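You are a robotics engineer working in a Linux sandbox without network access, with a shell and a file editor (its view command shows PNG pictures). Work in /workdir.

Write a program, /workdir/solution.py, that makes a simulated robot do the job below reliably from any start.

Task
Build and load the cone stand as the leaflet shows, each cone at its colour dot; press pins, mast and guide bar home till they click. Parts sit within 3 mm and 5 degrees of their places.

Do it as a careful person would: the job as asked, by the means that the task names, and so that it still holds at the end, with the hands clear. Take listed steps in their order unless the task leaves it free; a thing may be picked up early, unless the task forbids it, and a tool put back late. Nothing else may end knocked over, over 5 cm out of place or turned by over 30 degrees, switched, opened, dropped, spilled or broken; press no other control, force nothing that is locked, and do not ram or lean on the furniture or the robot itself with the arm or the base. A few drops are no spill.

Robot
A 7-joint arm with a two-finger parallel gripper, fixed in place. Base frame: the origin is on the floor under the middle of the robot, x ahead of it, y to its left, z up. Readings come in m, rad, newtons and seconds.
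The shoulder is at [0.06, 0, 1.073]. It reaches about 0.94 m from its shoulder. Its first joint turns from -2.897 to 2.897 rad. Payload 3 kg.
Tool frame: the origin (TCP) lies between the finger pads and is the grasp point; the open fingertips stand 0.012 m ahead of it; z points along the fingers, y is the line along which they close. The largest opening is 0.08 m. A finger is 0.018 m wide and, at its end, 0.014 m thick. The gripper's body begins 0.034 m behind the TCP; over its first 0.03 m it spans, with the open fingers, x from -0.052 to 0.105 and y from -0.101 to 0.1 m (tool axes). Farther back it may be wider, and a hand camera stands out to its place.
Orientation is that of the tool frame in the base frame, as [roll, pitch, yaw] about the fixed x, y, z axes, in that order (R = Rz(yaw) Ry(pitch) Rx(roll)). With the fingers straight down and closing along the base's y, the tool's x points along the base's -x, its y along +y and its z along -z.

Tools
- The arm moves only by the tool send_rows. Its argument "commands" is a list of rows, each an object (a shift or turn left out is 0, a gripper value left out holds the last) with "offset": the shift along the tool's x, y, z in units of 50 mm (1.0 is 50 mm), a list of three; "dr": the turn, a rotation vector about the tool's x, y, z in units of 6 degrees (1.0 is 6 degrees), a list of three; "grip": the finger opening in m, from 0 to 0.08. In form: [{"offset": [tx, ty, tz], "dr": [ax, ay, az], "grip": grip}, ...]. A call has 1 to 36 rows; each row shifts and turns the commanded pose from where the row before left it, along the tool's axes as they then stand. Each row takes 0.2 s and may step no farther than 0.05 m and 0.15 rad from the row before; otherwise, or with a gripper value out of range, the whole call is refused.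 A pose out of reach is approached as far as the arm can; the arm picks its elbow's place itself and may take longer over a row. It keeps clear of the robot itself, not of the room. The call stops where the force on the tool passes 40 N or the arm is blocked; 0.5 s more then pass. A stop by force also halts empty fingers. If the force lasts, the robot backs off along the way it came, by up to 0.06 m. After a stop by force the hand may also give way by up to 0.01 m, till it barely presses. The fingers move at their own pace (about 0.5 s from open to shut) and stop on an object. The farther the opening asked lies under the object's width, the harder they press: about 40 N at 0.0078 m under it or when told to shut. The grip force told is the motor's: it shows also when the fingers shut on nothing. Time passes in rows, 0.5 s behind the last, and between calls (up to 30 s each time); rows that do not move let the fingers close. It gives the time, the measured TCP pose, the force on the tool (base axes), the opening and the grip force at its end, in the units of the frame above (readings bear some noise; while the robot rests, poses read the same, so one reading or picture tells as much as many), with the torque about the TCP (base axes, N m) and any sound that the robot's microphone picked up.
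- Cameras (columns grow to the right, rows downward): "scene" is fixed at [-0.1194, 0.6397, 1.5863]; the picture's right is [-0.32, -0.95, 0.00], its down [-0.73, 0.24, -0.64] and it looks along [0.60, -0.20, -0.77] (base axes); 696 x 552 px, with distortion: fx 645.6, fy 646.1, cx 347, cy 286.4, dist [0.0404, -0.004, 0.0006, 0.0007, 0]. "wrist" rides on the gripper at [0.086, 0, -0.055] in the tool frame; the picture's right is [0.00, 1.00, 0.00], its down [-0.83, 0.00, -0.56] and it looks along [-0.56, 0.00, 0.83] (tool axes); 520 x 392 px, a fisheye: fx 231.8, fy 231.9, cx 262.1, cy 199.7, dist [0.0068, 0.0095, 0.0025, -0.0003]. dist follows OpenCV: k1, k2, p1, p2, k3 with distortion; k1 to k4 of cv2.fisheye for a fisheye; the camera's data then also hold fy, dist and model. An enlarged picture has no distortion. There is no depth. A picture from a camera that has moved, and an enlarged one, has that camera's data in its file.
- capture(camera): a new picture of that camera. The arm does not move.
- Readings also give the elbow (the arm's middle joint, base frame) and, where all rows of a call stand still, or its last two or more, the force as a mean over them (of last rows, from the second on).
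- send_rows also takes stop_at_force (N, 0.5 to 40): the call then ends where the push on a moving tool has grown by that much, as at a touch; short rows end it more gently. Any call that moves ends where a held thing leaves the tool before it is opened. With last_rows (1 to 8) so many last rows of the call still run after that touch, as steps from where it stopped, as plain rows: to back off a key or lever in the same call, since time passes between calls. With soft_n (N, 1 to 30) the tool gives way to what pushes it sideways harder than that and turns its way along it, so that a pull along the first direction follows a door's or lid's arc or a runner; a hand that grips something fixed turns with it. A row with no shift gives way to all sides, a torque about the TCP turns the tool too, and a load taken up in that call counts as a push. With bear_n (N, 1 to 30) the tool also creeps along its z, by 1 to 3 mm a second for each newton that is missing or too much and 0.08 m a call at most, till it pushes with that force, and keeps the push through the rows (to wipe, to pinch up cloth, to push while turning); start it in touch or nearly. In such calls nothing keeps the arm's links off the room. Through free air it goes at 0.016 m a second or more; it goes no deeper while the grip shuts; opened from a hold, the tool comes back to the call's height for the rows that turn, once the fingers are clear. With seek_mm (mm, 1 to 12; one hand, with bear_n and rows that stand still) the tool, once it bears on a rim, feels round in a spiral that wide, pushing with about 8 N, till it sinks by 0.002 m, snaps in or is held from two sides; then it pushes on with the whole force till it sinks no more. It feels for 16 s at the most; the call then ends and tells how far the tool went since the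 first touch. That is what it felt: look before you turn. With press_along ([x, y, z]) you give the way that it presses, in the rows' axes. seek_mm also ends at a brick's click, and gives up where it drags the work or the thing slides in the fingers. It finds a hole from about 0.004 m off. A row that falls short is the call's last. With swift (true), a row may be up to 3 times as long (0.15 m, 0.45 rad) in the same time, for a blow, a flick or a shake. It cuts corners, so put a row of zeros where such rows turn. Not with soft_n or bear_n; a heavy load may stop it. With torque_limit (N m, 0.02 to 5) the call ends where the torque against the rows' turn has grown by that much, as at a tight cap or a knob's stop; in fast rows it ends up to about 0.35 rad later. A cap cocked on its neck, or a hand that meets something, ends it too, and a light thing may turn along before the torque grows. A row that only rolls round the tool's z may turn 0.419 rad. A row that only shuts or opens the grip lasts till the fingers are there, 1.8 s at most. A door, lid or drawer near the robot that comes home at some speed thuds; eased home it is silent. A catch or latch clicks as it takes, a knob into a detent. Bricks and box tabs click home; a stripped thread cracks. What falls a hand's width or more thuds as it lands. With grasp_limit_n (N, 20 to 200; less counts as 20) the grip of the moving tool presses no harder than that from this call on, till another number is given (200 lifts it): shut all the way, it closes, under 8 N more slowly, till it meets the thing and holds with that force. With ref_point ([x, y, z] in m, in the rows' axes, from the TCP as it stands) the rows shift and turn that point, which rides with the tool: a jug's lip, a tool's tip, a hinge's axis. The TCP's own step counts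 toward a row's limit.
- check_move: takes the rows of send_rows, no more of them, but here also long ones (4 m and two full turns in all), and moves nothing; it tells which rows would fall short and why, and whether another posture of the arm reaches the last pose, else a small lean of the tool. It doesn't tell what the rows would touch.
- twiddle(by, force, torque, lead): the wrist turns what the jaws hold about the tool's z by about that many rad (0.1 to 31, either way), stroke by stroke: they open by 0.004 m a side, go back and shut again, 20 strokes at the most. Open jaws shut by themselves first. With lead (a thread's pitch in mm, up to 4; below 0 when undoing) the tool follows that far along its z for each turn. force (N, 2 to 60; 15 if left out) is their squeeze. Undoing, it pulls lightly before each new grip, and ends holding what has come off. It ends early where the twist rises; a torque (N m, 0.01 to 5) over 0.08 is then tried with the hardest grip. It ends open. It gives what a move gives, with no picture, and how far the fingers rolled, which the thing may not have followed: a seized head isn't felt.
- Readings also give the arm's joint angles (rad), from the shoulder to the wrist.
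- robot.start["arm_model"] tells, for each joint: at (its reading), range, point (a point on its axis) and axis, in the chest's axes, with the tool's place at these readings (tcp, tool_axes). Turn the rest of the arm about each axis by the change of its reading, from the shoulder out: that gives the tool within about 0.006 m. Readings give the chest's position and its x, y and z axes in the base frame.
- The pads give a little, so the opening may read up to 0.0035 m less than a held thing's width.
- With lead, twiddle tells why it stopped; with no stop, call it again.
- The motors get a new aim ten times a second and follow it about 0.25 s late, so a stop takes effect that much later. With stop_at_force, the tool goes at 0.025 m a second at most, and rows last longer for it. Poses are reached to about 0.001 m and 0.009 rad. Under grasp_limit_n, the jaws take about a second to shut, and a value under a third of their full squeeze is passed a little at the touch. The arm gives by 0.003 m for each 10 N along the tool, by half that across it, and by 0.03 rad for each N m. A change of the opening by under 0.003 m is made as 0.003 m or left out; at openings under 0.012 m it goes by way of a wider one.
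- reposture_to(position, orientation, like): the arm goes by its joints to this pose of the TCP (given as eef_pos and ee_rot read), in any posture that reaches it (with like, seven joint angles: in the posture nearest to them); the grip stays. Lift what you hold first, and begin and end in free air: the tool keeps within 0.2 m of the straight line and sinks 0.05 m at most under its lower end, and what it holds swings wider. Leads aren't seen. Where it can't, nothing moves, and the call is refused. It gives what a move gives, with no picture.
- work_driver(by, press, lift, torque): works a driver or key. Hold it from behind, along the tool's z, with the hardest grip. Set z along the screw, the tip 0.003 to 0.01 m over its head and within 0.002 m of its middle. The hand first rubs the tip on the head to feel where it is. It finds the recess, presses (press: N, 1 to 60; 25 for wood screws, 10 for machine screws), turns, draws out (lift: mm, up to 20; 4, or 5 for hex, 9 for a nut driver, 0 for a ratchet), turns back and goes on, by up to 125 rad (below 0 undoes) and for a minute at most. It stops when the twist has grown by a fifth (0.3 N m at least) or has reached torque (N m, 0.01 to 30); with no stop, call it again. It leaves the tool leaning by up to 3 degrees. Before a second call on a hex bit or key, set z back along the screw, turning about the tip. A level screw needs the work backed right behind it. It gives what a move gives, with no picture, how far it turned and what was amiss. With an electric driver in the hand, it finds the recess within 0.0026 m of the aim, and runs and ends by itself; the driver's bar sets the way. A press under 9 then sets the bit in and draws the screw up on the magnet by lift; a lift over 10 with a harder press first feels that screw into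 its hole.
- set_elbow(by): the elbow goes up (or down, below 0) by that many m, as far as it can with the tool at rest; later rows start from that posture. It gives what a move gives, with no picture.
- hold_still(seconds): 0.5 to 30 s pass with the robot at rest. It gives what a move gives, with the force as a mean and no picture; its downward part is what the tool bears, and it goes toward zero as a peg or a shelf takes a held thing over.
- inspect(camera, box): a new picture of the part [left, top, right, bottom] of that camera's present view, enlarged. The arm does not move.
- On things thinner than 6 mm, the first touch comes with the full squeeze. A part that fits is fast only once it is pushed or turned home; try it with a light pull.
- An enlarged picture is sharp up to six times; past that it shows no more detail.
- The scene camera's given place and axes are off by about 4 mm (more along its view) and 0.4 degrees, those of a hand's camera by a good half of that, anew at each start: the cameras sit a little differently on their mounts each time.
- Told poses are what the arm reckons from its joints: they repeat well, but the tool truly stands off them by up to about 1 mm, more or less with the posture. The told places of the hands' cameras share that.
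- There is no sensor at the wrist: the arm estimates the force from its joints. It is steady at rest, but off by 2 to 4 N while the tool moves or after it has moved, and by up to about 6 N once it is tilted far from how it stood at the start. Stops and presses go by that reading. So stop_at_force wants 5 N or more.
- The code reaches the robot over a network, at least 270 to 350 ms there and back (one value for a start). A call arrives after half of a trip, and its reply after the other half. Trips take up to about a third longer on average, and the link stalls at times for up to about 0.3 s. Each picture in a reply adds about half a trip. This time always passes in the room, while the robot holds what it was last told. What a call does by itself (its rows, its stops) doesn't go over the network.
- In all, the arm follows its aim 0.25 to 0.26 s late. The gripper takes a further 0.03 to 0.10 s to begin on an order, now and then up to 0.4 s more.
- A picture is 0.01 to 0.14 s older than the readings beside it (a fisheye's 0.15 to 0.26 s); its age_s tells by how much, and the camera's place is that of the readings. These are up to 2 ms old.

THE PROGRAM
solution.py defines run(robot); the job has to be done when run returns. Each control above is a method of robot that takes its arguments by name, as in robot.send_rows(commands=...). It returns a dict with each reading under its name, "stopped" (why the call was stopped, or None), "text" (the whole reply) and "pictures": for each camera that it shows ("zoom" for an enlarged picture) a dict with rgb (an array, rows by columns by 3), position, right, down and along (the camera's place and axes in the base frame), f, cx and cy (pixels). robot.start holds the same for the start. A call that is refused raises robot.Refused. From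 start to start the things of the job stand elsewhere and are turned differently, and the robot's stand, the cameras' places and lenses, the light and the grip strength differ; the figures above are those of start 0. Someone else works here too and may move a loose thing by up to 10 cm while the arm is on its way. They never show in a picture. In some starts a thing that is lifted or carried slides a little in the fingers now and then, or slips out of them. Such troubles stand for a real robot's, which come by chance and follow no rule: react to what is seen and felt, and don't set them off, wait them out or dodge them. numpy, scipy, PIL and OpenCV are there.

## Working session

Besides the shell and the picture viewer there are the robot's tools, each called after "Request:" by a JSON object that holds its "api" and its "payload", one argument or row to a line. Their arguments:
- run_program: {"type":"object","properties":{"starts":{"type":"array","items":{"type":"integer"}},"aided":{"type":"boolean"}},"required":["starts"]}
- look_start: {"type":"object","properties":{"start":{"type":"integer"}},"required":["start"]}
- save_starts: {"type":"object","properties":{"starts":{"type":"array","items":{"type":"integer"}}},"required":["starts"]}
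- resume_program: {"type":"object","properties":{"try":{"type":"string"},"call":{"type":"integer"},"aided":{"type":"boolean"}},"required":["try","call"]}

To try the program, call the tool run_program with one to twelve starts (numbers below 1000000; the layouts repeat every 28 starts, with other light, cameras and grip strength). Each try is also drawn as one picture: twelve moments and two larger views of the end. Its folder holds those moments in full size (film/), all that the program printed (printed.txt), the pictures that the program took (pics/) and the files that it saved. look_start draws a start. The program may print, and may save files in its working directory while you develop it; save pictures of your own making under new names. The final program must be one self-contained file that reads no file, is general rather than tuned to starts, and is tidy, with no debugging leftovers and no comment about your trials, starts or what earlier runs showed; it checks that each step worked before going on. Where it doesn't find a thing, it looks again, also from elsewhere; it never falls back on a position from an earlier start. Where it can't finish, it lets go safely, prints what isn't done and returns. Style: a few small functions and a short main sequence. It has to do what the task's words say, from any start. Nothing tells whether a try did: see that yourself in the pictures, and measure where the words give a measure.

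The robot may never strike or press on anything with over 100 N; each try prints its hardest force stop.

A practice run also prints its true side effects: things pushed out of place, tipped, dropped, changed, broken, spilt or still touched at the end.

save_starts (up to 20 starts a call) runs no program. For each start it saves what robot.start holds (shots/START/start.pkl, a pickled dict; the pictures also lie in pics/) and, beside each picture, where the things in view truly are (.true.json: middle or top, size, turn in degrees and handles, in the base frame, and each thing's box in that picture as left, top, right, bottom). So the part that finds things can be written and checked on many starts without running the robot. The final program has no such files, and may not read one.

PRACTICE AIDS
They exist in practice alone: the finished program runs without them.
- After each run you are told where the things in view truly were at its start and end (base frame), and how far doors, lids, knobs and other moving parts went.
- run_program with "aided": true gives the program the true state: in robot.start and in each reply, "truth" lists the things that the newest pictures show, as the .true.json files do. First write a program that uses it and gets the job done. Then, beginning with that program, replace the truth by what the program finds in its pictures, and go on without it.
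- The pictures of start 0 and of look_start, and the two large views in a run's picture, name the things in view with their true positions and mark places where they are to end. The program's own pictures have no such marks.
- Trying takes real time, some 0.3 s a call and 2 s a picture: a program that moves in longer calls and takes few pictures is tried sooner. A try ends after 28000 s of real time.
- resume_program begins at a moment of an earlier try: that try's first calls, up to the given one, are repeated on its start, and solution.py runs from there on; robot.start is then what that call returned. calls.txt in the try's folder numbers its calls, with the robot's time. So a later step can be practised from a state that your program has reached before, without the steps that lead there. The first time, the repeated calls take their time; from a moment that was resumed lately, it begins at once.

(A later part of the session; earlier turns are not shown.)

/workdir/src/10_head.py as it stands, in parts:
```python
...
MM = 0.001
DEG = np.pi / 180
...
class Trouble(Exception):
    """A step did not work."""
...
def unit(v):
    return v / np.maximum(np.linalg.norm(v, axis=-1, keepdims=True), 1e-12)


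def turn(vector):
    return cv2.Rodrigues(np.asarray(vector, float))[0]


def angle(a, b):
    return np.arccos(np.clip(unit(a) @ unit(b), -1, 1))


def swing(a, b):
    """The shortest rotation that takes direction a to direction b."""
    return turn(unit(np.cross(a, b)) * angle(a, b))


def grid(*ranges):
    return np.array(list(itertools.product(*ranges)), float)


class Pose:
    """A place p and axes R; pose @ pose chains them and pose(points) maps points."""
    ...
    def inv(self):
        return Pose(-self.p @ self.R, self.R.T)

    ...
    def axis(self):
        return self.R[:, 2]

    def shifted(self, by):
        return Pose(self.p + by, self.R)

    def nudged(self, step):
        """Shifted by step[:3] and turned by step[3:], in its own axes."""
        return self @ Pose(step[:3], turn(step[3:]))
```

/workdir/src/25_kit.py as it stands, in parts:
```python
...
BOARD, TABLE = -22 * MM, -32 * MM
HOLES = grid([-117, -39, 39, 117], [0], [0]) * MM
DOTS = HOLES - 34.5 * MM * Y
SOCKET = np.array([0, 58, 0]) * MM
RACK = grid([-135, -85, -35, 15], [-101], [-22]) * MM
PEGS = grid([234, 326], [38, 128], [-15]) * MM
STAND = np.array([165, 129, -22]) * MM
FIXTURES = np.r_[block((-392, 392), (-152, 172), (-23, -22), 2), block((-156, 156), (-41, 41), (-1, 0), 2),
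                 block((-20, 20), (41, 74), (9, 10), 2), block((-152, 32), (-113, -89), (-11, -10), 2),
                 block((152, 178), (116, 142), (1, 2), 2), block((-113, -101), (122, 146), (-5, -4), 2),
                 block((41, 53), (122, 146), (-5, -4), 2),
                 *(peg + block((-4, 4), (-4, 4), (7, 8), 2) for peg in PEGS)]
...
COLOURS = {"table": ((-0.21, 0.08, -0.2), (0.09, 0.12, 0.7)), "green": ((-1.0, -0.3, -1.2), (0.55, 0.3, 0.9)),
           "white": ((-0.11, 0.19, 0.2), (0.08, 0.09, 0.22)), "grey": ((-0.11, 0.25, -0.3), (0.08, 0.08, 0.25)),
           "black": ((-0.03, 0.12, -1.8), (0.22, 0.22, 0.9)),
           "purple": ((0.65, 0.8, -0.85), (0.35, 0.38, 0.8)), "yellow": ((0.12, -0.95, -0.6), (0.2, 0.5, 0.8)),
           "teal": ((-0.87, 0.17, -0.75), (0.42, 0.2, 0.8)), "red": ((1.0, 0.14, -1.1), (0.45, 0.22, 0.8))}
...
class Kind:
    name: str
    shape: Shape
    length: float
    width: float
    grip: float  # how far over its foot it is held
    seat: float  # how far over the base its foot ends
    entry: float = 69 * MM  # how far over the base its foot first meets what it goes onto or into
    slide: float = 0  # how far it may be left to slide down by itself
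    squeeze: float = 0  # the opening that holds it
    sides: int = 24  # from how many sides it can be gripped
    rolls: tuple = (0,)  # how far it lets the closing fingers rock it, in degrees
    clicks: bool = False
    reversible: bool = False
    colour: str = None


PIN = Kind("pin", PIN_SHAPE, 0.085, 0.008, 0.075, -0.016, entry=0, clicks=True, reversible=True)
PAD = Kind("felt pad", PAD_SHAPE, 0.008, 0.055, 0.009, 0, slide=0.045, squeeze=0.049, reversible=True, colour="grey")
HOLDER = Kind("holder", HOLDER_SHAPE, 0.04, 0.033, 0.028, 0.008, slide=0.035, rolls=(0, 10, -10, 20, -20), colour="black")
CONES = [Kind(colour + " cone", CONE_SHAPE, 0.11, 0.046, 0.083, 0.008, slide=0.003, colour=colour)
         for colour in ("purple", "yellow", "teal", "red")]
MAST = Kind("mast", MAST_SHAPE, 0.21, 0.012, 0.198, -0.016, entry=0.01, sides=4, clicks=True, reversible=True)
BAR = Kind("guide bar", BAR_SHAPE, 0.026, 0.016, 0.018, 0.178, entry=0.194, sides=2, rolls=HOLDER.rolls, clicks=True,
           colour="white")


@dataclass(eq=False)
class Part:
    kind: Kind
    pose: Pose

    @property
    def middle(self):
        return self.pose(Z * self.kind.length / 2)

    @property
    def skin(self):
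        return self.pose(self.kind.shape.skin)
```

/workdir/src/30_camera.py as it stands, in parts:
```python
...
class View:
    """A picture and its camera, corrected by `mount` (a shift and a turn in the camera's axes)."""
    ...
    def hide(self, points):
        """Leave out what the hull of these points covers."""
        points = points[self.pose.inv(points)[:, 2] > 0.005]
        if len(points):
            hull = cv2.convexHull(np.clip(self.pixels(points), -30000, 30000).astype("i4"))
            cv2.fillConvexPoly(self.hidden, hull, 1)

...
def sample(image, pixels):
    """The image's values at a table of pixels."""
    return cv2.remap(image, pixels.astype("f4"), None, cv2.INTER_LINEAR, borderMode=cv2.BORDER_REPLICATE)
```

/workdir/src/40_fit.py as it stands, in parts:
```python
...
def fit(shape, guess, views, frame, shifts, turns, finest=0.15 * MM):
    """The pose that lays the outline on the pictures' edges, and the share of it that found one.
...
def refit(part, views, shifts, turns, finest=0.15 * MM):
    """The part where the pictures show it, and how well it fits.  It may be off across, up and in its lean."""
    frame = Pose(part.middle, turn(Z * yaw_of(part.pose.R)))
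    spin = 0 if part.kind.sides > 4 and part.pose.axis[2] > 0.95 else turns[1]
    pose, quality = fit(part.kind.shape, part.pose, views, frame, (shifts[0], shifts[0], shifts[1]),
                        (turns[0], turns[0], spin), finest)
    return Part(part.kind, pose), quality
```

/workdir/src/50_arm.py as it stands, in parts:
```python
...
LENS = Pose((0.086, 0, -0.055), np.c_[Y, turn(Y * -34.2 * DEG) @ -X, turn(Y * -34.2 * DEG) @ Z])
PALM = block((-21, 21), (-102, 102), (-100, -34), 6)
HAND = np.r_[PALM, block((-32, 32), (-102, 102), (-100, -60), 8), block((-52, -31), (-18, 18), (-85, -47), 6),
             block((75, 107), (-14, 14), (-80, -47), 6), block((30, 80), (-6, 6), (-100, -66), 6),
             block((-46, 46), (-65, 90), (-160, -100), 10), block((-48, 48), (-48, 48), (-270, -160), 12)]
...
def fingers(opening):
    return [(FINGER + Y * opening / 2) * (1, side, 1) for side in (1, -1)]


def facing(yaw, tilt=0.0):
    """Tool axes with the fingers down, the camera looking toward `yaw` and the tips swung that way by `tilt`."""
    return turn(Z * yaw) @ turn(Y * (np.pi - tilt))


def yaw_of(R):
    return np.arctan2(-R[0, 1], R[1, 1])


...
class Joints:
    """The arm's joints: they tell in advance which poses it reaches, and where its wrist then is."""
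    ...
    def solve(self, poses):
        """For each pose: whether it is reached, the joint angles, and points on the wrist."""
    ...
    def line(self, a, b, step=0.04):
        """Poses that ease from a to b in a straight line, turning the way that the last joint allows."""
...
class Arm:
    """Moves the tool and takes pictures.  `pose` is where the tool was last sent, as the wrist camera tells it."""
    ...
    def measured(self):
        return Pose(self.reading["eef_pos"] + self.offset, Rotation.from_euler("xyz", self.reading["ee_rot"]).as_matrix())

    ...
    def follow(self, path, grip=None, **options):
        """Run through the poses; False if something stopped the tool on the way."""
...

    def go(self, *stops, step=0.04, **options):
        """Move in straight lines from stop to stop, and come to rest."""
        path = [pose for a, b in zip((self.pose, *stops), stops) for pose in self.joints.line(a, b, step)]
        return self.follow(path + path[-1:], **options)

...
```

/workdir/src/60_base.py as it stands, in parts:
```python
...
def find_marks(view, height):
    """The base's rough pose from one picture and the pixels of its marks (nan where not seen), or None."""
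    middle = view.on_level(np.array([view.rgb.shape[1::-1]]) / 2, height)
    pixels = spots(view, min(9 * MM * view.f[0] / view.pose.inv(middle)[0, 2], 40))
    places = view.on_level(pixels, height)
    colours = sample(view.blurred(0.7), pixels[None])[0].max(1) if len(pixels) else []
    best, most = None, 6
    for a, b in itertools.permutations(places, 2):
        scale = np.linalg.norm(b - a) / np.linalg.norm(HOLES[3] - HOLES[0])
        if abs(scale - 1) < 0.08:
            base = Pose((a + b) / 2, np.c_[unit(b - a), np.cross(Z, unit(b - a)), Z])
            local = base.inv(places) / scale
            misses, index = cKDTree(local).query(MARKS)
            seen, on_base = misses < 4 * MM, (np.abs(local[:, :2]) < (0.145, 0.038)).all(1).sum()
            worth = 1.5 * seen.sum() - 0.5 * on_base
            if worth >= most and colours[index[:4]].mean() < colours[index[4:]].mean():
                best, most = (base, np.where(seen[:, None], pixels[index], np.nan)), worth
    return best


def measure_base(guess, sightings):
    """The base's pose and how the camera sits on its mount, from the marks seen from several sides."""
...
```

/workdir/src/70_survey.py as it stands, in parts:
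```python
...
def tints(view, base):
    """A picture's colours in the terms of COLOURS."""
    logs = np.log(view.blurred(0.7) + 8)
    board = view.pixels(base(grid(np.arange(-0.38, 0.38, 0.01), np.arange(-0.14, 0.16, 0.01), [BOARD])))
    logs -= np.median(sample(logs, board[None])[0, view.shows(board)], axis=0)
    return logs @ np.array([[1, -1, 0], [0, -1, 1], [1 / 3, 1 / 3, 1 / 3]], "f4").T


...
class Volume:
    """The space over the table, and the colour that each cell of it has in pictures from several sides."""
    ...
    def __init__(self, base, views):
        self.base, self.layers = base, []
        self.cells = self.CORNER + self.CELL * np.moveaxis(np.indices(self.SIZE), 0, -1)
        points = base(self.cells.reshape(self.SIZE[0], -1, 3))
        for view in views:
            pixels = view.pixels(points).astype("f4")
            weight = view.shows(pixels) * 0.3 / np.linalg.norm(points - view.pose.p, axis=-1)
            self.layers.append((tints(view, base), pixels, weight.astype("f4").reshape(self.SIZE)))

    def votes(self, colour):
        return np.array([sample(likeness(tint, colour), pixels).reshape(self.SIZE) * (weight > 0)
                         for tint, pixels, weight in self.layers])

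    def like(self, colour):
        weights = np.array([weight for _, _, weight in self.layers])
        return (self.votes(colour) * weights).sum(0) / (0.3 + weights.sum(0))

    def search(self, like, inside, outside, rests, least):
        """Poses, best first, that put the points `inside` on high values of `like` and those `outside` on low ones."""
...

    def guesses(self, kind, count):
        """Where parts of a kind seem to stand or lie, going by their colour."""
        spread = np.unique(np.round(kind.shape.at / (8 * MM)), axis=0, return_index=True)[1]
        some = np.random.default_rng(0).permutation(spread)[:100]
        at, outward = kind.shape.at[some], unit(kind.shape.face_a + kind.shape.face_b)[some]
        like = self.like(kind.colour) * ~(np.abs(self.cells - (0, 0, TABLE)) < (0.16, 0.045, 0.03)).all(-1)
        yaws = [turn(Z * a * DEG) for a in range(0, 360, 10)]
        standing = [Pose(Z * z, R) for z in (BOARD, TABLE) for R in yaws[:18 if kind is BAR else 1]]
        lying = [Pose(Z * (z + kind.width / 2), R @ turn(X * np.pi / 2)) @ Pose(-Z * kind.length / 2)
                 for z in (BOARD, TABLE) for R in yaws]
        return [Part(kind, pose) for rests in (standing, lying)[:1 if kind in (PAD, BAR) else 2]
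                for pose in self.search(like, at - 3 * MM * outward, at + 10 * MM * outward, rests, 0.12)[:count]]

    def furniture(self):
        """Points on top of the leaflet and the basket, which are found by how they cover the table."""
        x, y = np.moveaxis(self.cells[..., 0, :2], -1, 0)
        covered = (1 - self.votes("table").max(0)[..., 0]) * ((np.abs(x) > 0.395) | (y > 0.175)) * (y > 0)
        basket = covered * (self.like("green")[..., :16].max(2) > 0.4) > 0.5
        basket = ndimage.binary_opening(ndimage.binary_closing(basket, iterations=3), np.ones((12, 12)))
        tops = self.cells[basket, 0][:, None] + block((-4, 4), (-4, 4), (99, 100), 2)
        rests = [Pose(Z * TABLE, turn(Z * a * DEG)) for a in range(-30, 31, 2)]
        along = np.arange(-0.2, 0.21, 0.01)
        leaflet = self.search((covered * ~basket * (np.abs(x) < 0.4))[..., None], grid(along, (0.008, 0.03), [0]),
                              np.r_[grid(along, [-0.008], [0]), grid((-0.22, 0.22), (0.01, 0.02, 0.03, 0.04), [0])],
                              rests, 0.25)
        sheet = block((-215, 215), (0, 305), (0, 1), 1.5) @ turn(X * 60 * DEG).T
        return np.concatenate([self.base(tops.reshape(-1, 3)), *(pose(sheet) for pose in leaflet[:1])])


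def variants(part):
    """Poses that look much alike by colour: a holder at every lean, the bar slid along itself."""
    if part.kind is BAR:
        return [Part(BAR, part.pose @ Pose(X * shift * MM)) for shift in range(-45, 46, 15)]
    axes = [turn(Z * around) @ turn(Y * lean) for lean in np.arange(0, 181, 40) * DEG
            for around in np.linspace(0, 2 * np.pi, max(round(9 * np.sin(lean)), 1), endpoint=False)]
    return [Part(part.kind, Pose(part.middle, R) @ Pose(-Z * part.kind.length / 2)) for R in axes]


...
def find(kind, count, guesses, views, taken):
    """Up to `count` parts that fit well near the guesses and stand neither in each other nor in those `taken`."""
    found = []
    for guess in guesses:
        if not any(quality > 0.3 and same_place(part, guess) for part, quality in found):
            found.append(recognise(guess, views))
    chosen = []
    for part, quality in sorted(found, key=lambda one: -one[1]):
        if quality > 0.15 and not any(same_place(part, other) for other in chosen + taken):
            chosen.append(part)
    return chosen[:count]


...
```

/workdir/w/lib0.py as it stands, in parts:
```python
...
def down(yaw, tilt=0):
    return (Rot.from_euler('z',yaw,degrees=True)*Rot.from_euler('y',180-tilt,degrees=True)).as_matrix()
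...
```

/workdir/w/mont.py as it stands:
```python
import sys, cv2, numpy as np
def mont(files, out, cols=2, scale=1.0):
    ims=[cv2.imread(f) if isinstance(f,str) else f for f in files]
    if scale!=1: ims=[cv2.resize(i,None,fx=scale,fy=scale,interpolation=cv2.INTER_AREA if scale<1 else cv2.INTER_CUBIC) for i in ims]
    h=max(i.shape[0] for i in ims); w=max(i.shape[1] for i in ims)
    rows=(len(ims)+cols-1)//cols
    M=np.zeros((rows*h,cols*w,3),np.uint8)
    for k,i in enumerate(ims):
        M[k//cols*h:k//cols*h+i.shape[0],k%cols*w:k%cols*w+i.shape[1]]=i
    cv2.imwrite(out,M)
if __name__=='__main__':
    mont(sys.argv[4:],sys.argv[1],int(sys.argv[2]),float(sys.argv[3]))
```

```bash
cd /workdir; python3 - <<'EOF'
s=open('src/70_survey.py').read()
a=s.index('    def guesses'); b=s.index('    def furniture')
s=s[:a]+'''    def guesses(self, kind, count):
        """Where parts of a kind seem to stand or lie, going by their colour."""
        like, levels, yaws = self.like(kind.colour), (BOARD, TABLE), [turn(Z * a * DEG) for a in range(0, 360, 10)]
        if kind is BAR:
            along, top = np.arange(-0.125, 0.126, 0.01), [0.025]
            inside = grid(along, [0], top)
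            outside = np.r_[grid(along, (-0.015, 0.015), top), grid([-0.14, 0.14] * 8, [0], top)]
            ways = [[Pose(Z * z, turn(Z * a * DEG)) for z in levels for a in range(0, 180, 4)]]
            like *= (np.abs(self.cells[..., :2]) > (0.17, 0.055)).any(-1)
        else:
            some = np.random.default_rng(0).choice(len(kind.shape.at), 80)
            at, outward = kind.shape.at[some], unit(kind.shape.face_a + kind.shape.face_b)[some]
            inside, outside = at - 3 * MM * outward, at + 10 * MM * outward
            lying = [Pose(Z * (z + kind.width / 2), R @ turn(X * np.pi / 2)) @ Pose(-Z * kind.length / 2)
                     for z in levels for R in yaws]
            ways = [[Pose(Z * z) for z in levels], lying][:1 if kind is PAD else 2]
        return [Part(kind, pose) for rests in ways for pose in self.search(like, inside, outside, rests, 0.12)[:count]]

    def cones_by_dots(self):
        """The kinds of cone in the order of the coloured dots."""
        white = np.array(COLOURS["white"][0])
        seen = np.median([sample(tint, view.pixels(self.base(DOTS))[None])[0] for view, tint, _, _ in self.layers], 0)
        return max(itertools.permutations(CONES), key=lambda order: (
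            unit((seen - white)[:, :2]) * unit(([COLOURS[kind.colour][0] for kind in order] - white)[:, :2])).sum())

'''+s[b:]
s=s.replace("self.layers.append((tints(view, base), pixels,","self.layers.append((view, tints(view, base), pixels,")
s=s.replace("for tint, pixels, weight in self.layers])","for _, tint, pixels, weight in self.layers])")
s=s.replace("[weight for _, _, weight in self.layers]","[layer[-1] for layer in self.layers]")
s=s.replace("range(-45, 46, 15)","(-30, -15, 15, 30)").replace("quality > 0.15 and","quality > 0.13 and")
open('src/70_survey.py','w').write(s)

s=open('src/60_base.py').read()
s=s.replace('''            base = Pose((a + b) / 2, np.c_[unit(b - a), np.cross(Z, unit(b - a)), Z])
            local = base.inv(places) / scale
''','''            base = Pose((a + b) / 2, np.c_[unit(b - a), np.cross(Z, unit(b - a)), Z])
            local = base.inv(places) / scale
            base.p = view.pose.p + (base.p - view.pose.p) / scale
''')
open('src/60_base.py','w').write(s)

s=open('src/50_arm.py').read()
a=s.index('    def go(self'); 
s=s[:a]+'''    def go(self, *stops, **options):
        """Move in straight lines from stop to stop, and come to rest at each."""
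        legs = zip((self.pose, *stops), stops)
        return self.follow([pose for a, b in legs for pose in [*self.joints.line(a, b), b]], **options)

    def grip(self, opening):
        self.follow([self.pose] * 4, grip=opening)

    def look(self, points=None):
        """A wrist picture, enlarged round the points if some are given and in view."""
        low = high = [0, 0]
        if points is not None:
            self.fisheye.pose = (self.pose @ LENS).nudged(self.mount)
            pixels, size = self.fisheye.pixels(points), self.fisheye.hidden.shape[::-1]
            low, high = np.clip([pixels.min(0) - 5, pixels.max(0) + 5], 0, size).astype(int).tolist()
        if min(np.subtract(high, low)) < 10:
            view = View(self.robot.capture(camera="wrist")["pictures"]["wrist"], self.mount)
        else:
            view = View(self.robot.inspect(camera="wrist", box=low + high)["pictures"]["zoom"], self.mount)
        self.pose = view.told @ LENS.inv
        self.offset = self.pose.p - self.reading["eef_pos"]
        for body in [PALM, *fingers(self.opening)]:
            view.hide(self.pose(body))
        return view


'''
open('src/50_arm.py','w').write(s)

s=open('src/25_kit.py').read()
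s=s.replace('''    colour: str = None

''','''    colour: str = None

    @property
    def opening(self):
        return min(self.width + 0.024, 0.08)

    @property
    def spins(self):
        """The turns round its axis that leave it as it was."""
        count = 24 if self.round else 2
        return [Pose((0, 0, 0), turn(Z * 2 * np.pi * i / count)) for i in range(count)]

''',1)
s=s.replace("    sides: int = 24  # from how many sides it can be gripped\n","    round: bool = True\n    sides: tuple = (0,)  # the ways in which it can be gripped, in degrees round its axis\n")
s=s.replace("sides=4,","round=False, sides=(0, 90),").replace("sides=2,","round=False,")
open('src/25_kit.py','w').write(s)
s=open('src/40_fit.py').read()
s=s.replace("part.kind.sides > 4 and","part.kind.round and")
open('src/40_fit.py','w').write(s)
EOF
cat > src/80_plan.py <<'EOF'
# ---------------------------------------------------------------- planning

class Relief:
    """The height of all that stands on the table."""
    CELL, CORNER, SIZE = 2 * MM, np.array([-0.7, -0.5]), np.array([700, 550])

    def __init__(self, base, points):
        self.base, self.top, self.widened = base, np.full(self.SIZE, TABLE, "f4"), {}
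        points = base.inv(points)
        np.maximum.at(self.top, self.index(points), points[:, 2])

    def index(self, points):
        return tuple(np.clip((points[:, :2] - self.CORNER) / self.CELL, 0, self.SIZE - 1).astype(int).T)

    def lift(self, points, margin):
        """How far the points must be raised to be over all that comes within `margin` of them."""
        if margin not in self.widened:
            disc = cv2.getStructuringElement(cv2.MORPH_ELLIPSE, (2 * round(margin / self.CELL) + 1,) * 2)
            self.widened[margin] = cv2.dilate(self.top, disc)
        points = self.base.inv(points)
        return (self.widened[margin][self.index(points)] - points[:, 2]).max()


def hand(opening):
    """Points on the hand, with some room to spare ahead of its body."""
    return np.concatenate([HAND + 2 * MM * Z, *fingers(opening)])


Choice = namedtuple("Choice", "cost pose rise")


def best_pose(joints, relief, poses, body, give):
    """Of the tool poses, raised by at most `give` where need be, the one with most room and the easiest posture."""
    choices = []
    for pose in poses:
        points = pose(body)
        rise = max(relief.lift(points, 4 * MM) + 2 * MM, 0)
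        if rise <= give:
            tight = sum(relief.lift(points, margin * MM) > rise - MM for margin in (6, 8, 10))
            choices.append(Choice(0.4 * tight + rise / (give + MM), pose.shifted(Z * rise), rise))
    solved = zip(choices, *joints.solve([choice.pose for choice in choices])) if choices else []
    return min((choice._replace(cost=choice.cost + 0.05 * q[6] ** 2 + 2 * max(1.1 - q[3], 0) + 2 * max(q[5] - 1.7, 0))
                for choice, reached, q, wrist in solved if reached and relief.lift(wrist, 10 * MM) < -10 * MM),
               key=lambda choice: choice.cost, default=Choice(np.inf, None, 0))


def plan_release(joints, relief, load, seat):
    """The tool pose at which to let go of the load, a part in the tool's frame, so that it ends on its seat."""
    kind = load.kind
    poses = [seat @ spin @ load.pose.inv for spin in kind.spins]
    return best_pose(joints, relief, poses, hand(kind.opening), kind.slide)


def plan_grasp(joints, relief, part, seat):
    """The tool pose at which to take a part so that it can be set on its seat; the straighter the better."""
    kind, best = part.kind, Choice(np.inf, None, 0)
    holds = itertools.product(range(-60, 61, 10), kind.rolls, kind.sides)
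    for cost, tilt, roll, side in sorted(((t / 25) ** 2 + abs(r) / 8, t, r, s) for t, r, s in holds):
        if cost >= best.cost:
            break
        hold = Pose(Z * kind.grip, turn(Z * side * DEG) @ facing(0, tilt * DEG))
        poses = [pose @ spin @ hold.nudged(np.r_[0, 0, 0, X * roll * DEG]) for pose in part.ends for spin in kind.spins]
        grasp = best_pose(joints, relief, [pose for pose in poses if pose.axis[2] < -0.45], hand(kind.opening), 6 * MM)
        if cost + grasp.cost < best.cost:
            cost += grasp.cost + plan_release(joints, relief, Part(kind, hold.inv), seat).cost
            best = min(best, grasp._replace(cost=cost), key=lambda choice: choice.cost)
    return best


def route(joints, relief, start, goal, body):
    """Stops on a way that goes straight up, across well over all loose things, and straight down."""
    hub = relief.base(-0.06 * Y)
    for detour in ([], [Pose(hub, start.R), Pose(hub, goal.R)]):
        level = [Pose(pose.p * (1, 1, 0), pose.R) for pose in (start, *detour, goal)]
        bodies = [pose(body) for a, b in zip(level, level[1:]) for pose in [a, *joints.line(a, b, 0.01)]]
        height = max(start.p[2], goal.p[2], *(relief.lift(points, 14 * MM) + 12 * MM for points in bodies),
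                     hub[2] + 0.1 - min(points[:, 2].min() for points in bodies))
        stops = [*(pose.shifted(Z * height) for pose in level), goal]
        if joints.solve([pose for a, b in zip(stops, stops[1:]) for pose in joints.line(a, b)])[0].all():
            return stops
    raise Trouble("the arm has no clear way there")


EOF
python3 - <<'EOF'
s=open('/workdir/src/25_kit.py').read()
s=s.replace('''    @property
    def skin(self):''','''    @property
    def ends(self):
        """Its pose and, if either end may go first, its pose when turned over."""
        return [self.pose, self.pose @ Pose(Z * self.kind.length, turn(X * np.pi))][:1 + self.kind.reversible]

    @property
    def skin(self):''')
open('/workdir/src/25_kit.py','w').write(s)
EOF
cat > src/85_bench.py <<'EOF'
# ---------------------------------------------------------------- keeping track of the table

# Places over the base from which the whole board is seen: x and y in mm, and the hand's yaw and tilt in degrees.
STATIONS = [(-150, 20, 15, 0), (-280, -90, 65, 0), (-90, -100, 90, 10), (100, -110, 90, 20), (290, -90, 115, 0),
            (150, 20, 200, 0)]
COUNTS = {PIN: 4, PAD: 4, HOLDER: 4, **dict.fromkeys(CONES, 1), MAST: 1, BAR: 1}
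HOMES = {PIN: RACK, PAD: PEGS, MAST: [STAND]}


class Bench:
    """Knows where the base, the loose and the fitted parts and the furniture are, and steers the arm among them."""

    def __init__(self, robot):
        self.arm, self.base, self.cones = Arm(robot), None, None
        self.loose, self.fitted, self.furniture = [], [], np.zeros((0, 3))

    @property
    def relief(self):
        parts = [part.skin for part in self.loose + self.fitted]
        return Relief(self.base, np.concatenate([self.base(FIXTURES), self.furniture, *parts]))

    def travel(self, goal, load=None, **options):
        body = hand(0.08) if load is None else np.r_[hand(self.arm.opening), load.skin]
        if not self.arm.go(*route(self.arm.joints, self.relief, self.arm.pose, goal, body), **options):
            raise Trouble("the arm was stopped on its way")

    def tour(self):
        for x, y, yaw, tilt in STATIONS:
            self.travel(self.base @ Pose(np.array([x, y, 250]) * MM, facing(yaw * DEG, tilt * DEG)), grip=0.08)
            yield

    def set_up(self):
        """Find the base, measure it and the camera's mount from several sides, and take stock."""
        scene = View(self.arm.robot.start["pictures"]["scene"])
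        self.base = find_marks(scene, 0.77)[0]
        sightings, views = [], []
        for _ in self.tour():
            views.append(self.arm.look())
            close = self.arm.look(self.base(grid((-0.14, 0.14), (-0.05, 0.02), [0])))
            sightings += [(close, found[1]) for found in [find_marks(close, self.base.p[2])] if found]
        self.base, self.arm.mount, error = measure_base(self.base, sightings)
        note("base", self.base.p * 1e3, len(sightings), error * 1e3)
        for view in views:
            view.pose = view.told.nudged(self.arm.mount)
        volume = Volume(self.base, views)
        self.furniture, self.cones = volume.furniture(), volume.cones_by_dots()
        self.take_stock(volume, views)

    def survey(self):
        views = [self.arm.look() for _ in self.tour()]
        self.take_stock(Volume(self.base, views), views)

    def take_stock(self, volume, views):
        keep("survey", views, self.base)
        self.loose = []
        for kind, count in COUNTS.items():
            count -= sum(part.kind is kind for part in self.fitted)
            if count:
                guesses = [Part(kind, self.base @ Pose(home)) for home in HOMES.get(kind, [])]
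                guesses += volume.guesses(kind, COUNTS[kind] + 1) if kind.colour else []
                self.loose += find(kind, count, guesses, views, self.fitted)
        note("stock", [(part.kind.name[:3], np.round(self.base.inv(part.pose.p) * 1e3), round(angle(part.pose.axis, Z) / DEG)) for part in self.loose])

    def steps(self):
        """The parts as they are to end, in the leaflet's order."""
        places = [*itertools.product((PIN, PAD, HOLDER), HOLES), *zip(self.cones, HOLES), (MAST, SOCKET), (BAR, SOCKET)]
        return [Part(kind, self.base @ Pose(place + Z * kind.seat)) for kind, place in places]


EOF
cat > src/90_job.py <<'EOF'
# ---------------------------------------------------------------- the job

TOUCH = 8  # newtons


def holds(arm, kind):
    return arm.opening > kind.width * 0.6 and arm.reading["gripper_force"] > 1.5


def squared(load):
    """A part in the tool's frame as the closing fingers leave it: midway between them and square to them."""
    grip = load.pose(Z * load.kind.grip) * (1, 0, 1)
    R = swing(load.pose.axis, load.pose.axis * (1, 0, 1)) @ load.pose.R
    if not load.kind.round:
        face = max([*R.T[:2], *-R.T[:2]], key=lambda side: side[1])
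        R = swing(face, Y) @ R
    return Part(load.kind, Pose(grip, R) @ Pose(-Z * load.kind.grip))


def pick(bench, target):
    """Take the handiest loose part of the target's kind; returns it in the tool's frame."""
    arm, kind, relief = bench.arm, target.kind, bench.relief
    plans = [(plan_grasp(arm.joints, relief, part, target.pose), part) for part in bench.loose if part.kind is kind]
    grasp, part = min(plans, key=lambda plan: plan[0].cost, default=(None, None))
    if part is None or grasp.pose is None:
        raise Trouble("none is in sight and within reach")
    above = part.skin[:, 2].max() + 20 * MM - grasp.pose(hand(kind.opening))[:, 2].min()
    bench.travel(grasp.pose.shifted(Z * min(above, 0.07)), grip=kind.opening)
    view = arm.look(part.skin)
    seen, quality = refit(part, [view], (3, 1.5), (2, 2))
    note("pick", kind.name, f"cost {grasp.cost:.2f} rise {grasp.rise * 1e3:.0f} q {quality:.2f}", bench.base.inv.R @ (seen.middle - part.middle) * 1e3,
         round(yaw_of((bench.base.inv @ grasp.pose).R) / DEG), round(angle(grasp.pose.axis, -Z) / DEG))
    keep("pick", [view], part, seen)
    if quality < 0.13:
        raise Trouble("it is no longer where it was")
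    goal = seen.pose @ part.pose.inv @ grasp.pose if not kind.round else grasp.pose.shifted(seen.middle - part.middle)
    arm.go(Pose((*goal.p[:2], arm.pose.p[2]), goal.R))
    if not arm.go(goal, stop_at_force=TOUCH):
        raise Trouble("the fingers met something")
    tool = arm.measured
    arm.grip(kind.squeeze)
    note("grip", arm.opening, arm.reading["gripper_force"])
    if not holds(arm, kind):
        raise Trouble("the fingers shut on nothing")
    bench.loose.remove(part)
    end = min(seen.ends, key=lambda pose: np.linalg.norm(pose(Z * kind.grip) - tool.p) + 0.01 * pose.axis @ tool.axis)
    return squared(Part(kind, tool.inv @ end))


def in_hand(arm, load):
    """The load as a picture shows it in the fingers."""
    kind, view = load.kind, arm.look(arm.pose(load.skin))
    sway = 6 if kind.length < 0.15 else 2
    pose, quality = fit(kind.shape, arm.pose @ load.pose, [view], arm.pose, (3, 0.7, 3), (sway / 2, sway, 0 if kind.round else 1))
    new = Part(kind, arm.pose.inv @ pose)
    note("hand", f"q {quality:.2f}", (new.pose(Z * kind.grip) - load.pose(Z * kind.grip)) * 1e3, (new.pose.p - load.pose.p) * 1e3,
         Rotation.from_matrix(new.pose.R @ load.pose.R.T).as_rotvec() / DEG, arm.opening, arm.reading["gripper_force"])
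    keep("hand", [view], Part(kind, arm.pose @ load.pose), Part(kind, pose))
    if quality < 0.1 or not holds(arm, kind):
        raise Trouble("it has slipped from the fingers")
    return new


def aligned(tool, load, target):
    """The tool pose, turned as little as can be, that brings the load to the target."""
    now = tool @ load.pose
    R = swing(now.axis, Z) @ now.R
    if not load.kind.round:
        R = max((target.pose.R @ spin.R for spin in load.kind.spins), key=lambda other: np.trace(other.T @ R))
    return Pose(target.pose.p, R) @ load.pose.inv


def thread(bench, load, target):
    """Lower the load into or onto its place, as far as it goes by a light touch."""
    arm, kind = bench.arm, load.kind
    release = plan_release(arm.joints, bench.relief, load, target.pose)
    if release.pose is None:
        raise Trouble("there is no room to set it down")
    entry = kind.entry - kind.seat
    bench.travel(release.pose.shifted(Z * (entry + 15 * MM - release.rise)), load)
    for attempt in range(3):
        for _ in range(3):
            load = in_hand(arm, load)
            seated = aligned(arm.pose, load, target)
            miss = np.linalg.norm((arm.pose(load.pose.p) - target.pose.p)[:2])
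            arm.go(seated.shifted(Z * (entry + 5 * MM)))
            if miss < 1 * MM:
                break
        arm.clicked = False
        arm.go(seated.shifted(Z * (release.rise or -2 * MM)), stop_at_force=TOUCH)
        height = arm.measured.p[2] - seated.p[2]
        note("down", f"{height * 1e3:.1f} of {release.rise * 1e3:.1f}", arm.reading["ft_force"], arm.clicked, round(yaw_of((bench.base.inv @ seated).R) / DEG))
        if height < release.rise + 5 * MM:
            return load
        arm.go(seated.shifted(Z * (entry + 8 * MM)))
    raise Trouble("it does not go in")


def press(arm):
    """Push down harder and harder till it clicks."""
    start = arm.pose
    for depth in np.arange(5, 22, 4) * MM:
        if not arm.clicked:
            arm.go(start.shifted(-Z * depth))
            note("press", depth * 1e3, (arm.measured.p - start.p) * 1e3, arm.reading["ft_force"], arm.clicked)
    arm.go(Pose((*start.p[:2], arm.measured.p[2]), start.R))
    if not arm.clicked:
        raise Trouble("it does not click")


def check(bench, target):
    """Let go, draw back and see that the part sits in its place."""
    arm, kind = bench.arm, target.kind
    arm.grip(kind.opening)
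    arm.go(arm.pose.shifted(Z * 0.06))
    view = arm.look(target.skin)
    seen, quality = refit(target, [view], (2, 2), (2, 2))
    note("check", f"q {quality:.2f}", bench.base.inv.R @ (seen.middle - target.middle) * 1e3, angle(seen.pose.axis, Z) / DEG)
    keep("check", [view], target, seen)
    if quality < 0.1:
        raise Trouble("it does not sit right")
    bench.fitted.append(target)


def install(bench, target):
    for _ in range(3):
        try:
            thread(bench, pick(bench, target), target)
            if target.kind.clicks:
                press(bench.arm)
            return check(bench, target)
        except Trouble as trouble:
            print(f"{target.kind.name}: {trouble}", bench.arm.reading["stopped"], bench.arm.reading.get("heard"))
            bench.arm.grip(target.kind.opening)
            bench.survey()
    raise Trouble(target.kind.name)


def run(robot):
    bench = Bench(robot)
    try:
        bench.set_up()
        for target in bench.steps():
            install(bench, target)
        bench.travel(bench.base @ Pose((0, -0.15, 0.28), facing(90 * DEG)))
        print("done")
    except Trouble as trouble:
        print("not done:", trouble)


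EOF
cat > w/dbg.py <<'EOF'
import pickle, traceback
np.set_printoptions(precision=1,suppress=True,linewidth=200)
_LOG=[]; _ROBOT=[None]; _N=[0]
def note(*a):
    with open('notes.txt','a') as f: print(f'[{_N[0]}]',*[round(x,4) if isinstance(x,float) else x for x in a],file=f)
def _cold(x):
    if isinstance(x,View): return ('view',dict(x.__dict__,told=(x.told.p,x.told.R),pose=(x.pose.p,x.pose.R),blurs={},rgb=cv2.imencode('.png',x.rgb)[1],hidden=np.packbits(x.hidden),shape=x.hidden.shape))
    if isinstance(x,Pose): return ('pose',(x.p,x.R))
    if isinstance(x,Part): return ('part',(x.kind.name,x.pose.p,x.pose.R))
    if isinstance(x,(list,tuple)): return ('list',[_cold(y) for y in x])
    return ('raw',x)
def keep(tag,*a):
    with open('log.pkl','ab') as f: pickle.dump((tag,_N[0],_cold(a)),f)
class _Spy:
    def __init__(s,r): s.r=r; s.start=r.start; s.T={}
    def __getattr__(s,name):
        def call(**k):
            r=getattr(s.r,name)(**k); _N[0]+=1
            if r.get('stopped') and 'as was asked' not in r['stopped']: note('  STOPPED',r['stopped'][:200])
            if r.get('heard'): note('  HEARD',r['heard'])
            for key in r:
                if 'reach' in key: note('  REACH',key,r[key])
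            if r.get('truth'): keep('truth',str(r['truth']))
            return r
        return call
_run=run
def run(robot):
    try: _run(_Spy(robot))
    except Exception: print(traceback.format_exc()[-900:])
EOF
cat >> w/dev.py <<'EOF'
KINDS={k.name:k for k in COUNTS}
def note(*a): print(*a)
def keep(*a): pass
def _warm(x):
    t,d=x
    if t=='view':
        v=View.__new__(View); v.__dict__.update(d); v.told=Pose(*d['told']); v.pose=Pose(*d['pose']); v.rgb=cv2.imdecode(d['rgb'],1); v.hidden=np.unpackbits(d['hidden'])[:d['shape'][0]*d['shape'][1]].reshape(d['shape']); v.blurs={}; return v
    if t=='pose': return Pose(*d)
    if t=='part': return Part(KINDS[d[0]],Pose(*d[1:]))
    if t=='list': return [_warm(y) for y in d]
    return d
def log(run,tags=None):
    f=open(glob.glob(f'runs/{run}/log.pkl')[0],'rb')
    while True:
        try: t,n,a=pickle.load(f)
        except EOFError: return
        if tags is None or t in tags: yield (t,n,*_warm(a))
EOF
cat > w/t17.py <<'EOF'
exec(open('w/dev.py').read())
start=pickle.load(open('shots/0/start.pkl','rb')); J=Joints(start)
for n in map(int,sys.argv[1:]):
    V,base,mount,err,S=survey(n); vs=[V[f'fish{i}'] for i in range(6)]
    class R: pass
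    r=R(); r.start=start; b=Bench(r); b.base=base; vol=Volume(base,vs); b.furniture,b.cones=vol.furniture(),vol.cones_by_dots()
    note=lambda *a:None
    b.take_stock(vol,vs); print(n,len(b.loose),[k.colour for k in b.cones])
    pose=b.arm.pose
    for t in b.steps():
        t0=time.time(); rel=b.relief
        plans=[(plan_grasp(J,rel,p,t.pose),p) for p in b.loose if p.kind is t.kind]
        g,p=min(plans,key=lambda x:x[0].cost)
        if g.pose is None: print('  NONE',t.kind.name); continue
        end=min(p.ends,key=lambda e:np.linalg.norm(e(Z*t.kind.grip)-g.pose.p)+0.01*e.axis@g.pose.axis)
        load=squared(Part(t.kind,g.pose.inv@end)); r1=route(J,rel,pose,g.pose,hand(.08)); b.loose.remove(p); rel=b.relief
        q=plan_release(J,rel,load,t.pose); r2=route(J,rel,g.pose,q.pose,np.r_[hand(t.kind.width),load.skin]); pose=q.pose; b.fitted.append(t)
        d=lambda c:f'c{c.cost:.2f} yaw{yaw_of((base.inv@c.pose).R)/DEG:.0f} tilt{angle(c.pose.axis,-Z)/DEG:.0f} roll{np.arcsin(c.pose.R[2,1])/DEG:.0f} up{c.rise*1e3:.0f}'
        if g.cost>0.5 or len(sys.argv)==2: print('  ',t.kind.name[:6],np.round(base.inv(p.pose.p)*1e3),d(g),'|',d(q),len(r1),len(r2),round((r2[0].p[2]-base.p[2])*1e3),round(time.time()-t0,1))
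EOF
python3 w/t17.py 28
```

```text
28 18 ['purple', 'yellow', 'teal', 'red']
   pin [-135. -102.  -23.] c0.01 yaw135 tilt1 roll0 up0 | c0.00 yaw105 tilt0 roll0 up0 3 3 175 0.4
   pin [ -84. -102.  -22.] c0.02 yaw135 tilt1 roll0 up0 | c0.00 yaw105 tilt0 roll0 up0 3 3 175 0.3
   pin [ -35. -102.  -22.] c0.02 yaw135 tilt1 roll0 up0 | c0.00 yaw90 tilt0 roll0 up0 3 3 175 0.3
   pin [  15. -102.  -23.] c0.00 yaw90 tilt0 roll0 up0 | c0.00 yaw90 tilt0 roll0 up0 3 3 175 0.2
   felt p [236.  39. -16.] c0.66 yaw75 tilt1 roll-0 up0 | c0.66 yaw120 tilt0 roll0 up30 3 3 112 0.9
   felt p [328.  39. -16.] c0.66 yaw75 tilt1 roll-0 up0 | c0.66 yaw120 tilt0 roll0 up30 3 3 112 0.8
   felt p [236. 129. -17.] c1.44 yaw135 tilt10 roll-1 up2 | c0.74 yaw165 tilt10 roll0 up29 3 3 202 0.6
   felt p [328. 129. -16.] c1.63 yaw45 tilt10 roll0 up1 | c0.67 yaw120 tilt10 roll0 up29 3 3 163 0.4
   holder [161. -81. -23.] c0.08 yaw75 tilt0 roll-0 up0 | c0.08 yaw105 tilt0 roll0 up3 3 3 128 0.4
   holder [  90. -120.  -22.] c0.08 yaw90 tilt0 roll-0 up0 | c0.08 yaw90 tilt0 roll0 up3 3 3 128 0.3
   holder [278. -61. -23.] c0.09 yaw90 tilt0 roll-0 up0 | c0.08 yaw90 tilt0 roll0 up3 3 3 128 0.3
   holder [223. -22. -23.] c0.10 yaw45 tilt0 roll-0 up0 | c0.08 yaw90 tilt0 roll0 up3 3 3 128 0.2
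   purple [-333.  -17.  -21.] c0.00 yaw120 tilt1 roll0 up0 | c0.00 yaw105 tilt0 roll0 up0 3 3 183 0.2
   yellow [-207.   43.  -23.] c0.02 yaw105 tilt1 roll-1 up0 | c0.02 yaw135 tilt0 roll0 up0 3 3 213 0.2
   teal c [-241. -106.  -22.] c0.03 yaw120 tilt0 roll-0 up0 | c0.03 yaw135 tilt0 roll0 up0 3 3 213 0.2
   red co [-329.   73.  -24.] c0.33 yaw120 tilt9 roll-0 up0 | c0.03 yaw45 tilt10 roll0 up0 3 3 213 0.3
   mast [166. 129. -31.] c0.16 yaw78 tilt10 roll-0 up0 | c0.00 yaw90 tilt10 roll0 up0 3 3 298 0.2
  NONE guide bar
```

```bash
cd /workdir; python3 - <<'EOF'
s=open('src/25_kit.py').read()
s=s.replace('BAR_SHAPE, 0.026, 0.016, 0.018,','BAR_SHAPE, 0.026, 0.015, 0.021,')
open('src/25_kit.py','w').write(s)
s=open('src/80_plan.py').read()
s=s.replace('''def route(joints''','''def free_spot(relief, kind):
    """A place on the board, near the base, where a part can stand with room for the hand all round."""
    body = np.r_[kind.shape.skin, Pose(Z * kind.grip, facing(0))(hand(kind.opening))]
    places = sorted(grid(np.arange(-0.36, 0.37, 0.02), np.arange(-0.12, 0.14, 0.02), [BOARD]), key=np.linalg.norm)
    for margin, place, yaw in itertools.product((30, 12), places, (0, 90, 45, 135)):
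        spot = relief.base @ Pose(place, turn(Z * yaw * DEG))
        if relief.lift(spot(body), margin * MM) < MM:
            return spot
    raise Trouble("there is no free place on the board")


def route(joints''')
open('src/80_plan.py','w').write(s)
s=open('src/85_bench.py').read()
s=s.replace('''    @property
    def relief(self):
        parts = [part.skin for part in self.loose + self.fitted]
''','''    def relief(self, planned=()):
        parts = [part.skin for part in (*self.loose, *self.fitted, *planned)]
''').replace("self.relief,","self.relief(),")
a=s.index('    def steps')
s=s[:a]+'''    def steps(self):
        """For each step of the leaflet, its parts as they are to end."""
        rows = [*(zip([kind] * 4, HOLES) for kind in (PIN, PAD, HOLDER)), zip(self.cones, HOLES), [(MAST, SOCKET)],
                [(BAR, SOCKET)]]
        return [[Part(kind, self.base @ Pose(place + Z * kind.seat)) for kind, place in row] for row in rows]


'''
open('src/85_bench.py','w').write(s)
EOF
cat > w/t17.py <<'EOF'
exec(open('w/dev.py').read())
start=pickle.load(open('shots/0/start.pkl','rb')); J=Joints(start)
for n in map(int,sys.argv[1:]):
    V,base,mount,err,S=survey(n); vs=[V[f'fish{i}'] for i in range(6)]
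    class R: pass
    r=R(); r.start=start; b=Bench(r); b.base=base; vol=Volume(base,vs); b.furniture,b.cones=vol.furniture(),vol.cones_by_dots()
    note=lambda *a:None
    b.take_stock(vol,vs); print(n,len(b.loose),[k.colour for k in b.cones])
    pose=b.arm.pose; steps=b.steps(); steps.insert(3,None)
    for step in steps:
      if step is None:
        later=[*steps[4],*steps[5]]; bar=[p for p in b.loose if p.kind is BAR][0]; t0=time.time()
        print('   direct',plan_grasp(J,b.relief(later),bar,steps[6][0].pose).cost); step=[Part(BAR,free_spot(b.relief(later),BAR))]; print('   spot',base.inv(step[0].pose.p)*1e3,yaw_of((base.inv@step[0].pose).R)/DEG,time.time()-t0); park=True
      else: park=False
      while step:
        t0=time.time(); rel=b.relief()
        plans=[(plan_grasp(J,rel,p,t.pose),p,t) for t in {t.kind:t for t in step[::-1]}.values() for p in b.loose if p.kind is t.kind]
        g,p,t=min(plans,key=lambda x:x[0].cost); step=[x for x in step if x is not t]
        if g.pose is None: print('  NONE',t.kind.name,base.inv(p.pose.p)*1e3); continue
        end=min(p.ends,key=lambda e:np.linalg.norm(e(Z*t.kind.grip)-g.pose.p)+0.01*e.axis@g.pose.axis)
        load=squared(Part(t.kind,g.pose.inv@end)); r1=route(J,rel,pose,g.pose,hand(.08)); b.loose.remove(p); rel=b.relief()
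        q=plan_release(J,rel,load,t.pose); r2=route(J,rel,g.pose,q.pose,np.r_[hand(t.kind.width),load.skin]); pose=q.pose; (b.loose if park else b.fitted).append(t)
        d=lambda c:f'c{c.cost:.2f} yaw{yaw_of((base.inv@c.pose).R)/DEG:.0f} tilt{angle(c.pose.axis,-Z)/DEG:.0f} roll{np.arcsin(c.pose.R[2,1])/DEG:.0f} up{c.rise*1e3:.0f}'
        if (g.cost>0.5 and t.kind is not PAD) or g.cost>1.8 or t.kind is BAR: print('  ',t.kind.name[:6],np.round(base.inv(p.pose.p)*1e3),d(g),'|',d(q),len(r1),len(r2),round((r2[0].p[2]-base.p[2])*1e3),round(time.time()-t0,1))
EOF
python3 w/t17.py 28 29 30 31 33 > w/o1.txt & python3 w/t17.py 36 37 40 41 > w/o2.txt; wait; cat w/o1.txt w/o2.txt
```

```text
28 18 ['purple', 'yellow', 'teal', 'red']
   direct inf
   spot [ 200. -100.  -22.] 90.0 0.6669454574584961
   guide  [-29. 136. -24.] c0.35 yaw180 tilt1 roll-1 up0 | c0.00 yaw90 tilt0 roll0 up0 3 3 121 0.6
   guide  [ 200. -100.  -22.] c0.12 yaw90 tilt0 roll0 up0 | c0.11 yaw180 tilt0 roll0 up0 3 3 227 0.3
29 18 ['purple', 'yellow', 'teal', 'red']
   direct inf
   spot [ 200. -100.  -22.] 90.00000000000001 1.0590605735778809
   guide  [-19. 158. -26.] c2.97 yaw5 tilt11 roll11 up5 | c0.00 yaw90 tilt0 roll0 up0 3 3 199 0.4
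   red co [-354.  160.  -24.] c5.61 yaw120 tilt49 roll-0 up0 | c0.24 yaw150 tilt50 roll0 up0 3 3 213 1.0
36 18 ['purple', 'yellow', 'teal', 'red']
   holder [-421. -183.    2.] c2.32 yaw-91 tilt58 roll-14 up0 | c0.48 yaw105 tilt30 roll0 up2 3 3 133 0.5
   direct 2.7658552476211833
   spot [ 200. -100.  -22.] 90.0 0.5426895618438721
   guide  [-29. 134. -23.] c0.09 yaw-180 tilt1 roll1 up0 | c0.00 yaw90 tilt0 roll-0 up0 3 3 121 0.3
   red co [-385.   78.  -24.] c0.53 yaw135 tilt10 roll0 up0 | c0.05 yaw135 tilt10 roll0 up0 3 3 213 0.5
   guide  [ 200. -100.  -22.] c0.09 yaw90 tilt0 roll0 up0 | c0.09 yaw180 tilt0 roll0 up0 3 3 227 0.2
37 18 ['purple', 'yellow', 'teal', 'red']
   holder [ 414. -100.  -13.] c6.36 yaw-12 tilt48 roll-0 up3 | c0.29 yaw158 tilt50 roll0 up0 3 3 154 0.3
   direct 4.404392089001834
   spot [ 200. -100.  -22.] 90.0 0.44159698486328125
   guide  [-29. 135. -23.] c0.11 yaw-180 tilt1 roll-1 up0 | c0.00 yaw90 tilt0 roll0 up0 3 3 121 0.2
   guide  [ 200. -100.  -22.] c0.12 yaw90 tilt0 roll0 up0 | c0.11 yaw180 tilt0 roll0 up0 3 3 227 0.2
40 18 ['purple', 'yellow', 'teal', 'red']
   direct inf
   spot [ 200. -100.  -22.] 90.00000000000001 0.43918657302856445
  NONE guide bar [-398.8678 -144.6717  -39.9816]
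   red co [-281.  119.  -24.] c0.84 yaw120 tilt10 roll-0 up0 | c0.03 yaw45 tilt10 roll0 up0 3 3 213 0.4
  NONE guide bar [-398.8678 -144.6717  -39.9816]
41 18 ['purple', 'yellow', 'teal', 'red']
   holder [399.  69. -26.] c1.11 yaw58 tilt17 roll17 up0 | c0.14 yaw120 tilt10 roll-0 up3 3 3 132 0.3
   direct inf
   spot [ 200. -100.  -22.] 90.0 0.43489980697631836
   guide  [-29. 135. -24.] c2.31 yaw-180 tilt11 roll-11 up1 | c0.01 yaw90 tilt0 roll-0 up0 3 3 123 0.2
   guide  [ 200. -100.  -22.] c0.13 yaw90 tilt0 roll-0 up0 | c0.12 yaw-0 tilt0 roll-0 up0 3 3 227 0.2Traceback (most recent call last):
  File "/workdir/w/t17.py", line 22, in <module>
    q=plan_release(J,rel,load,t.pose); r2=route(J,rel,g.pose,q.pose,np.r_[hand(t.kind.width),load.skin]); pose=q.pose; (b.loose if park else b.fitted).append(t)
                                          ~~~~~^^^^^^^^^^^^^^^^^^^^^^^^^^^^^^^^^^^^^^^^^^^^^^^^^^^^^^^^^
  File "/workdir/src/80_plan.py", line 92, in route
    raise Trouble("the arm has no clear way there")
Trouble: the arm has no clear way there
```

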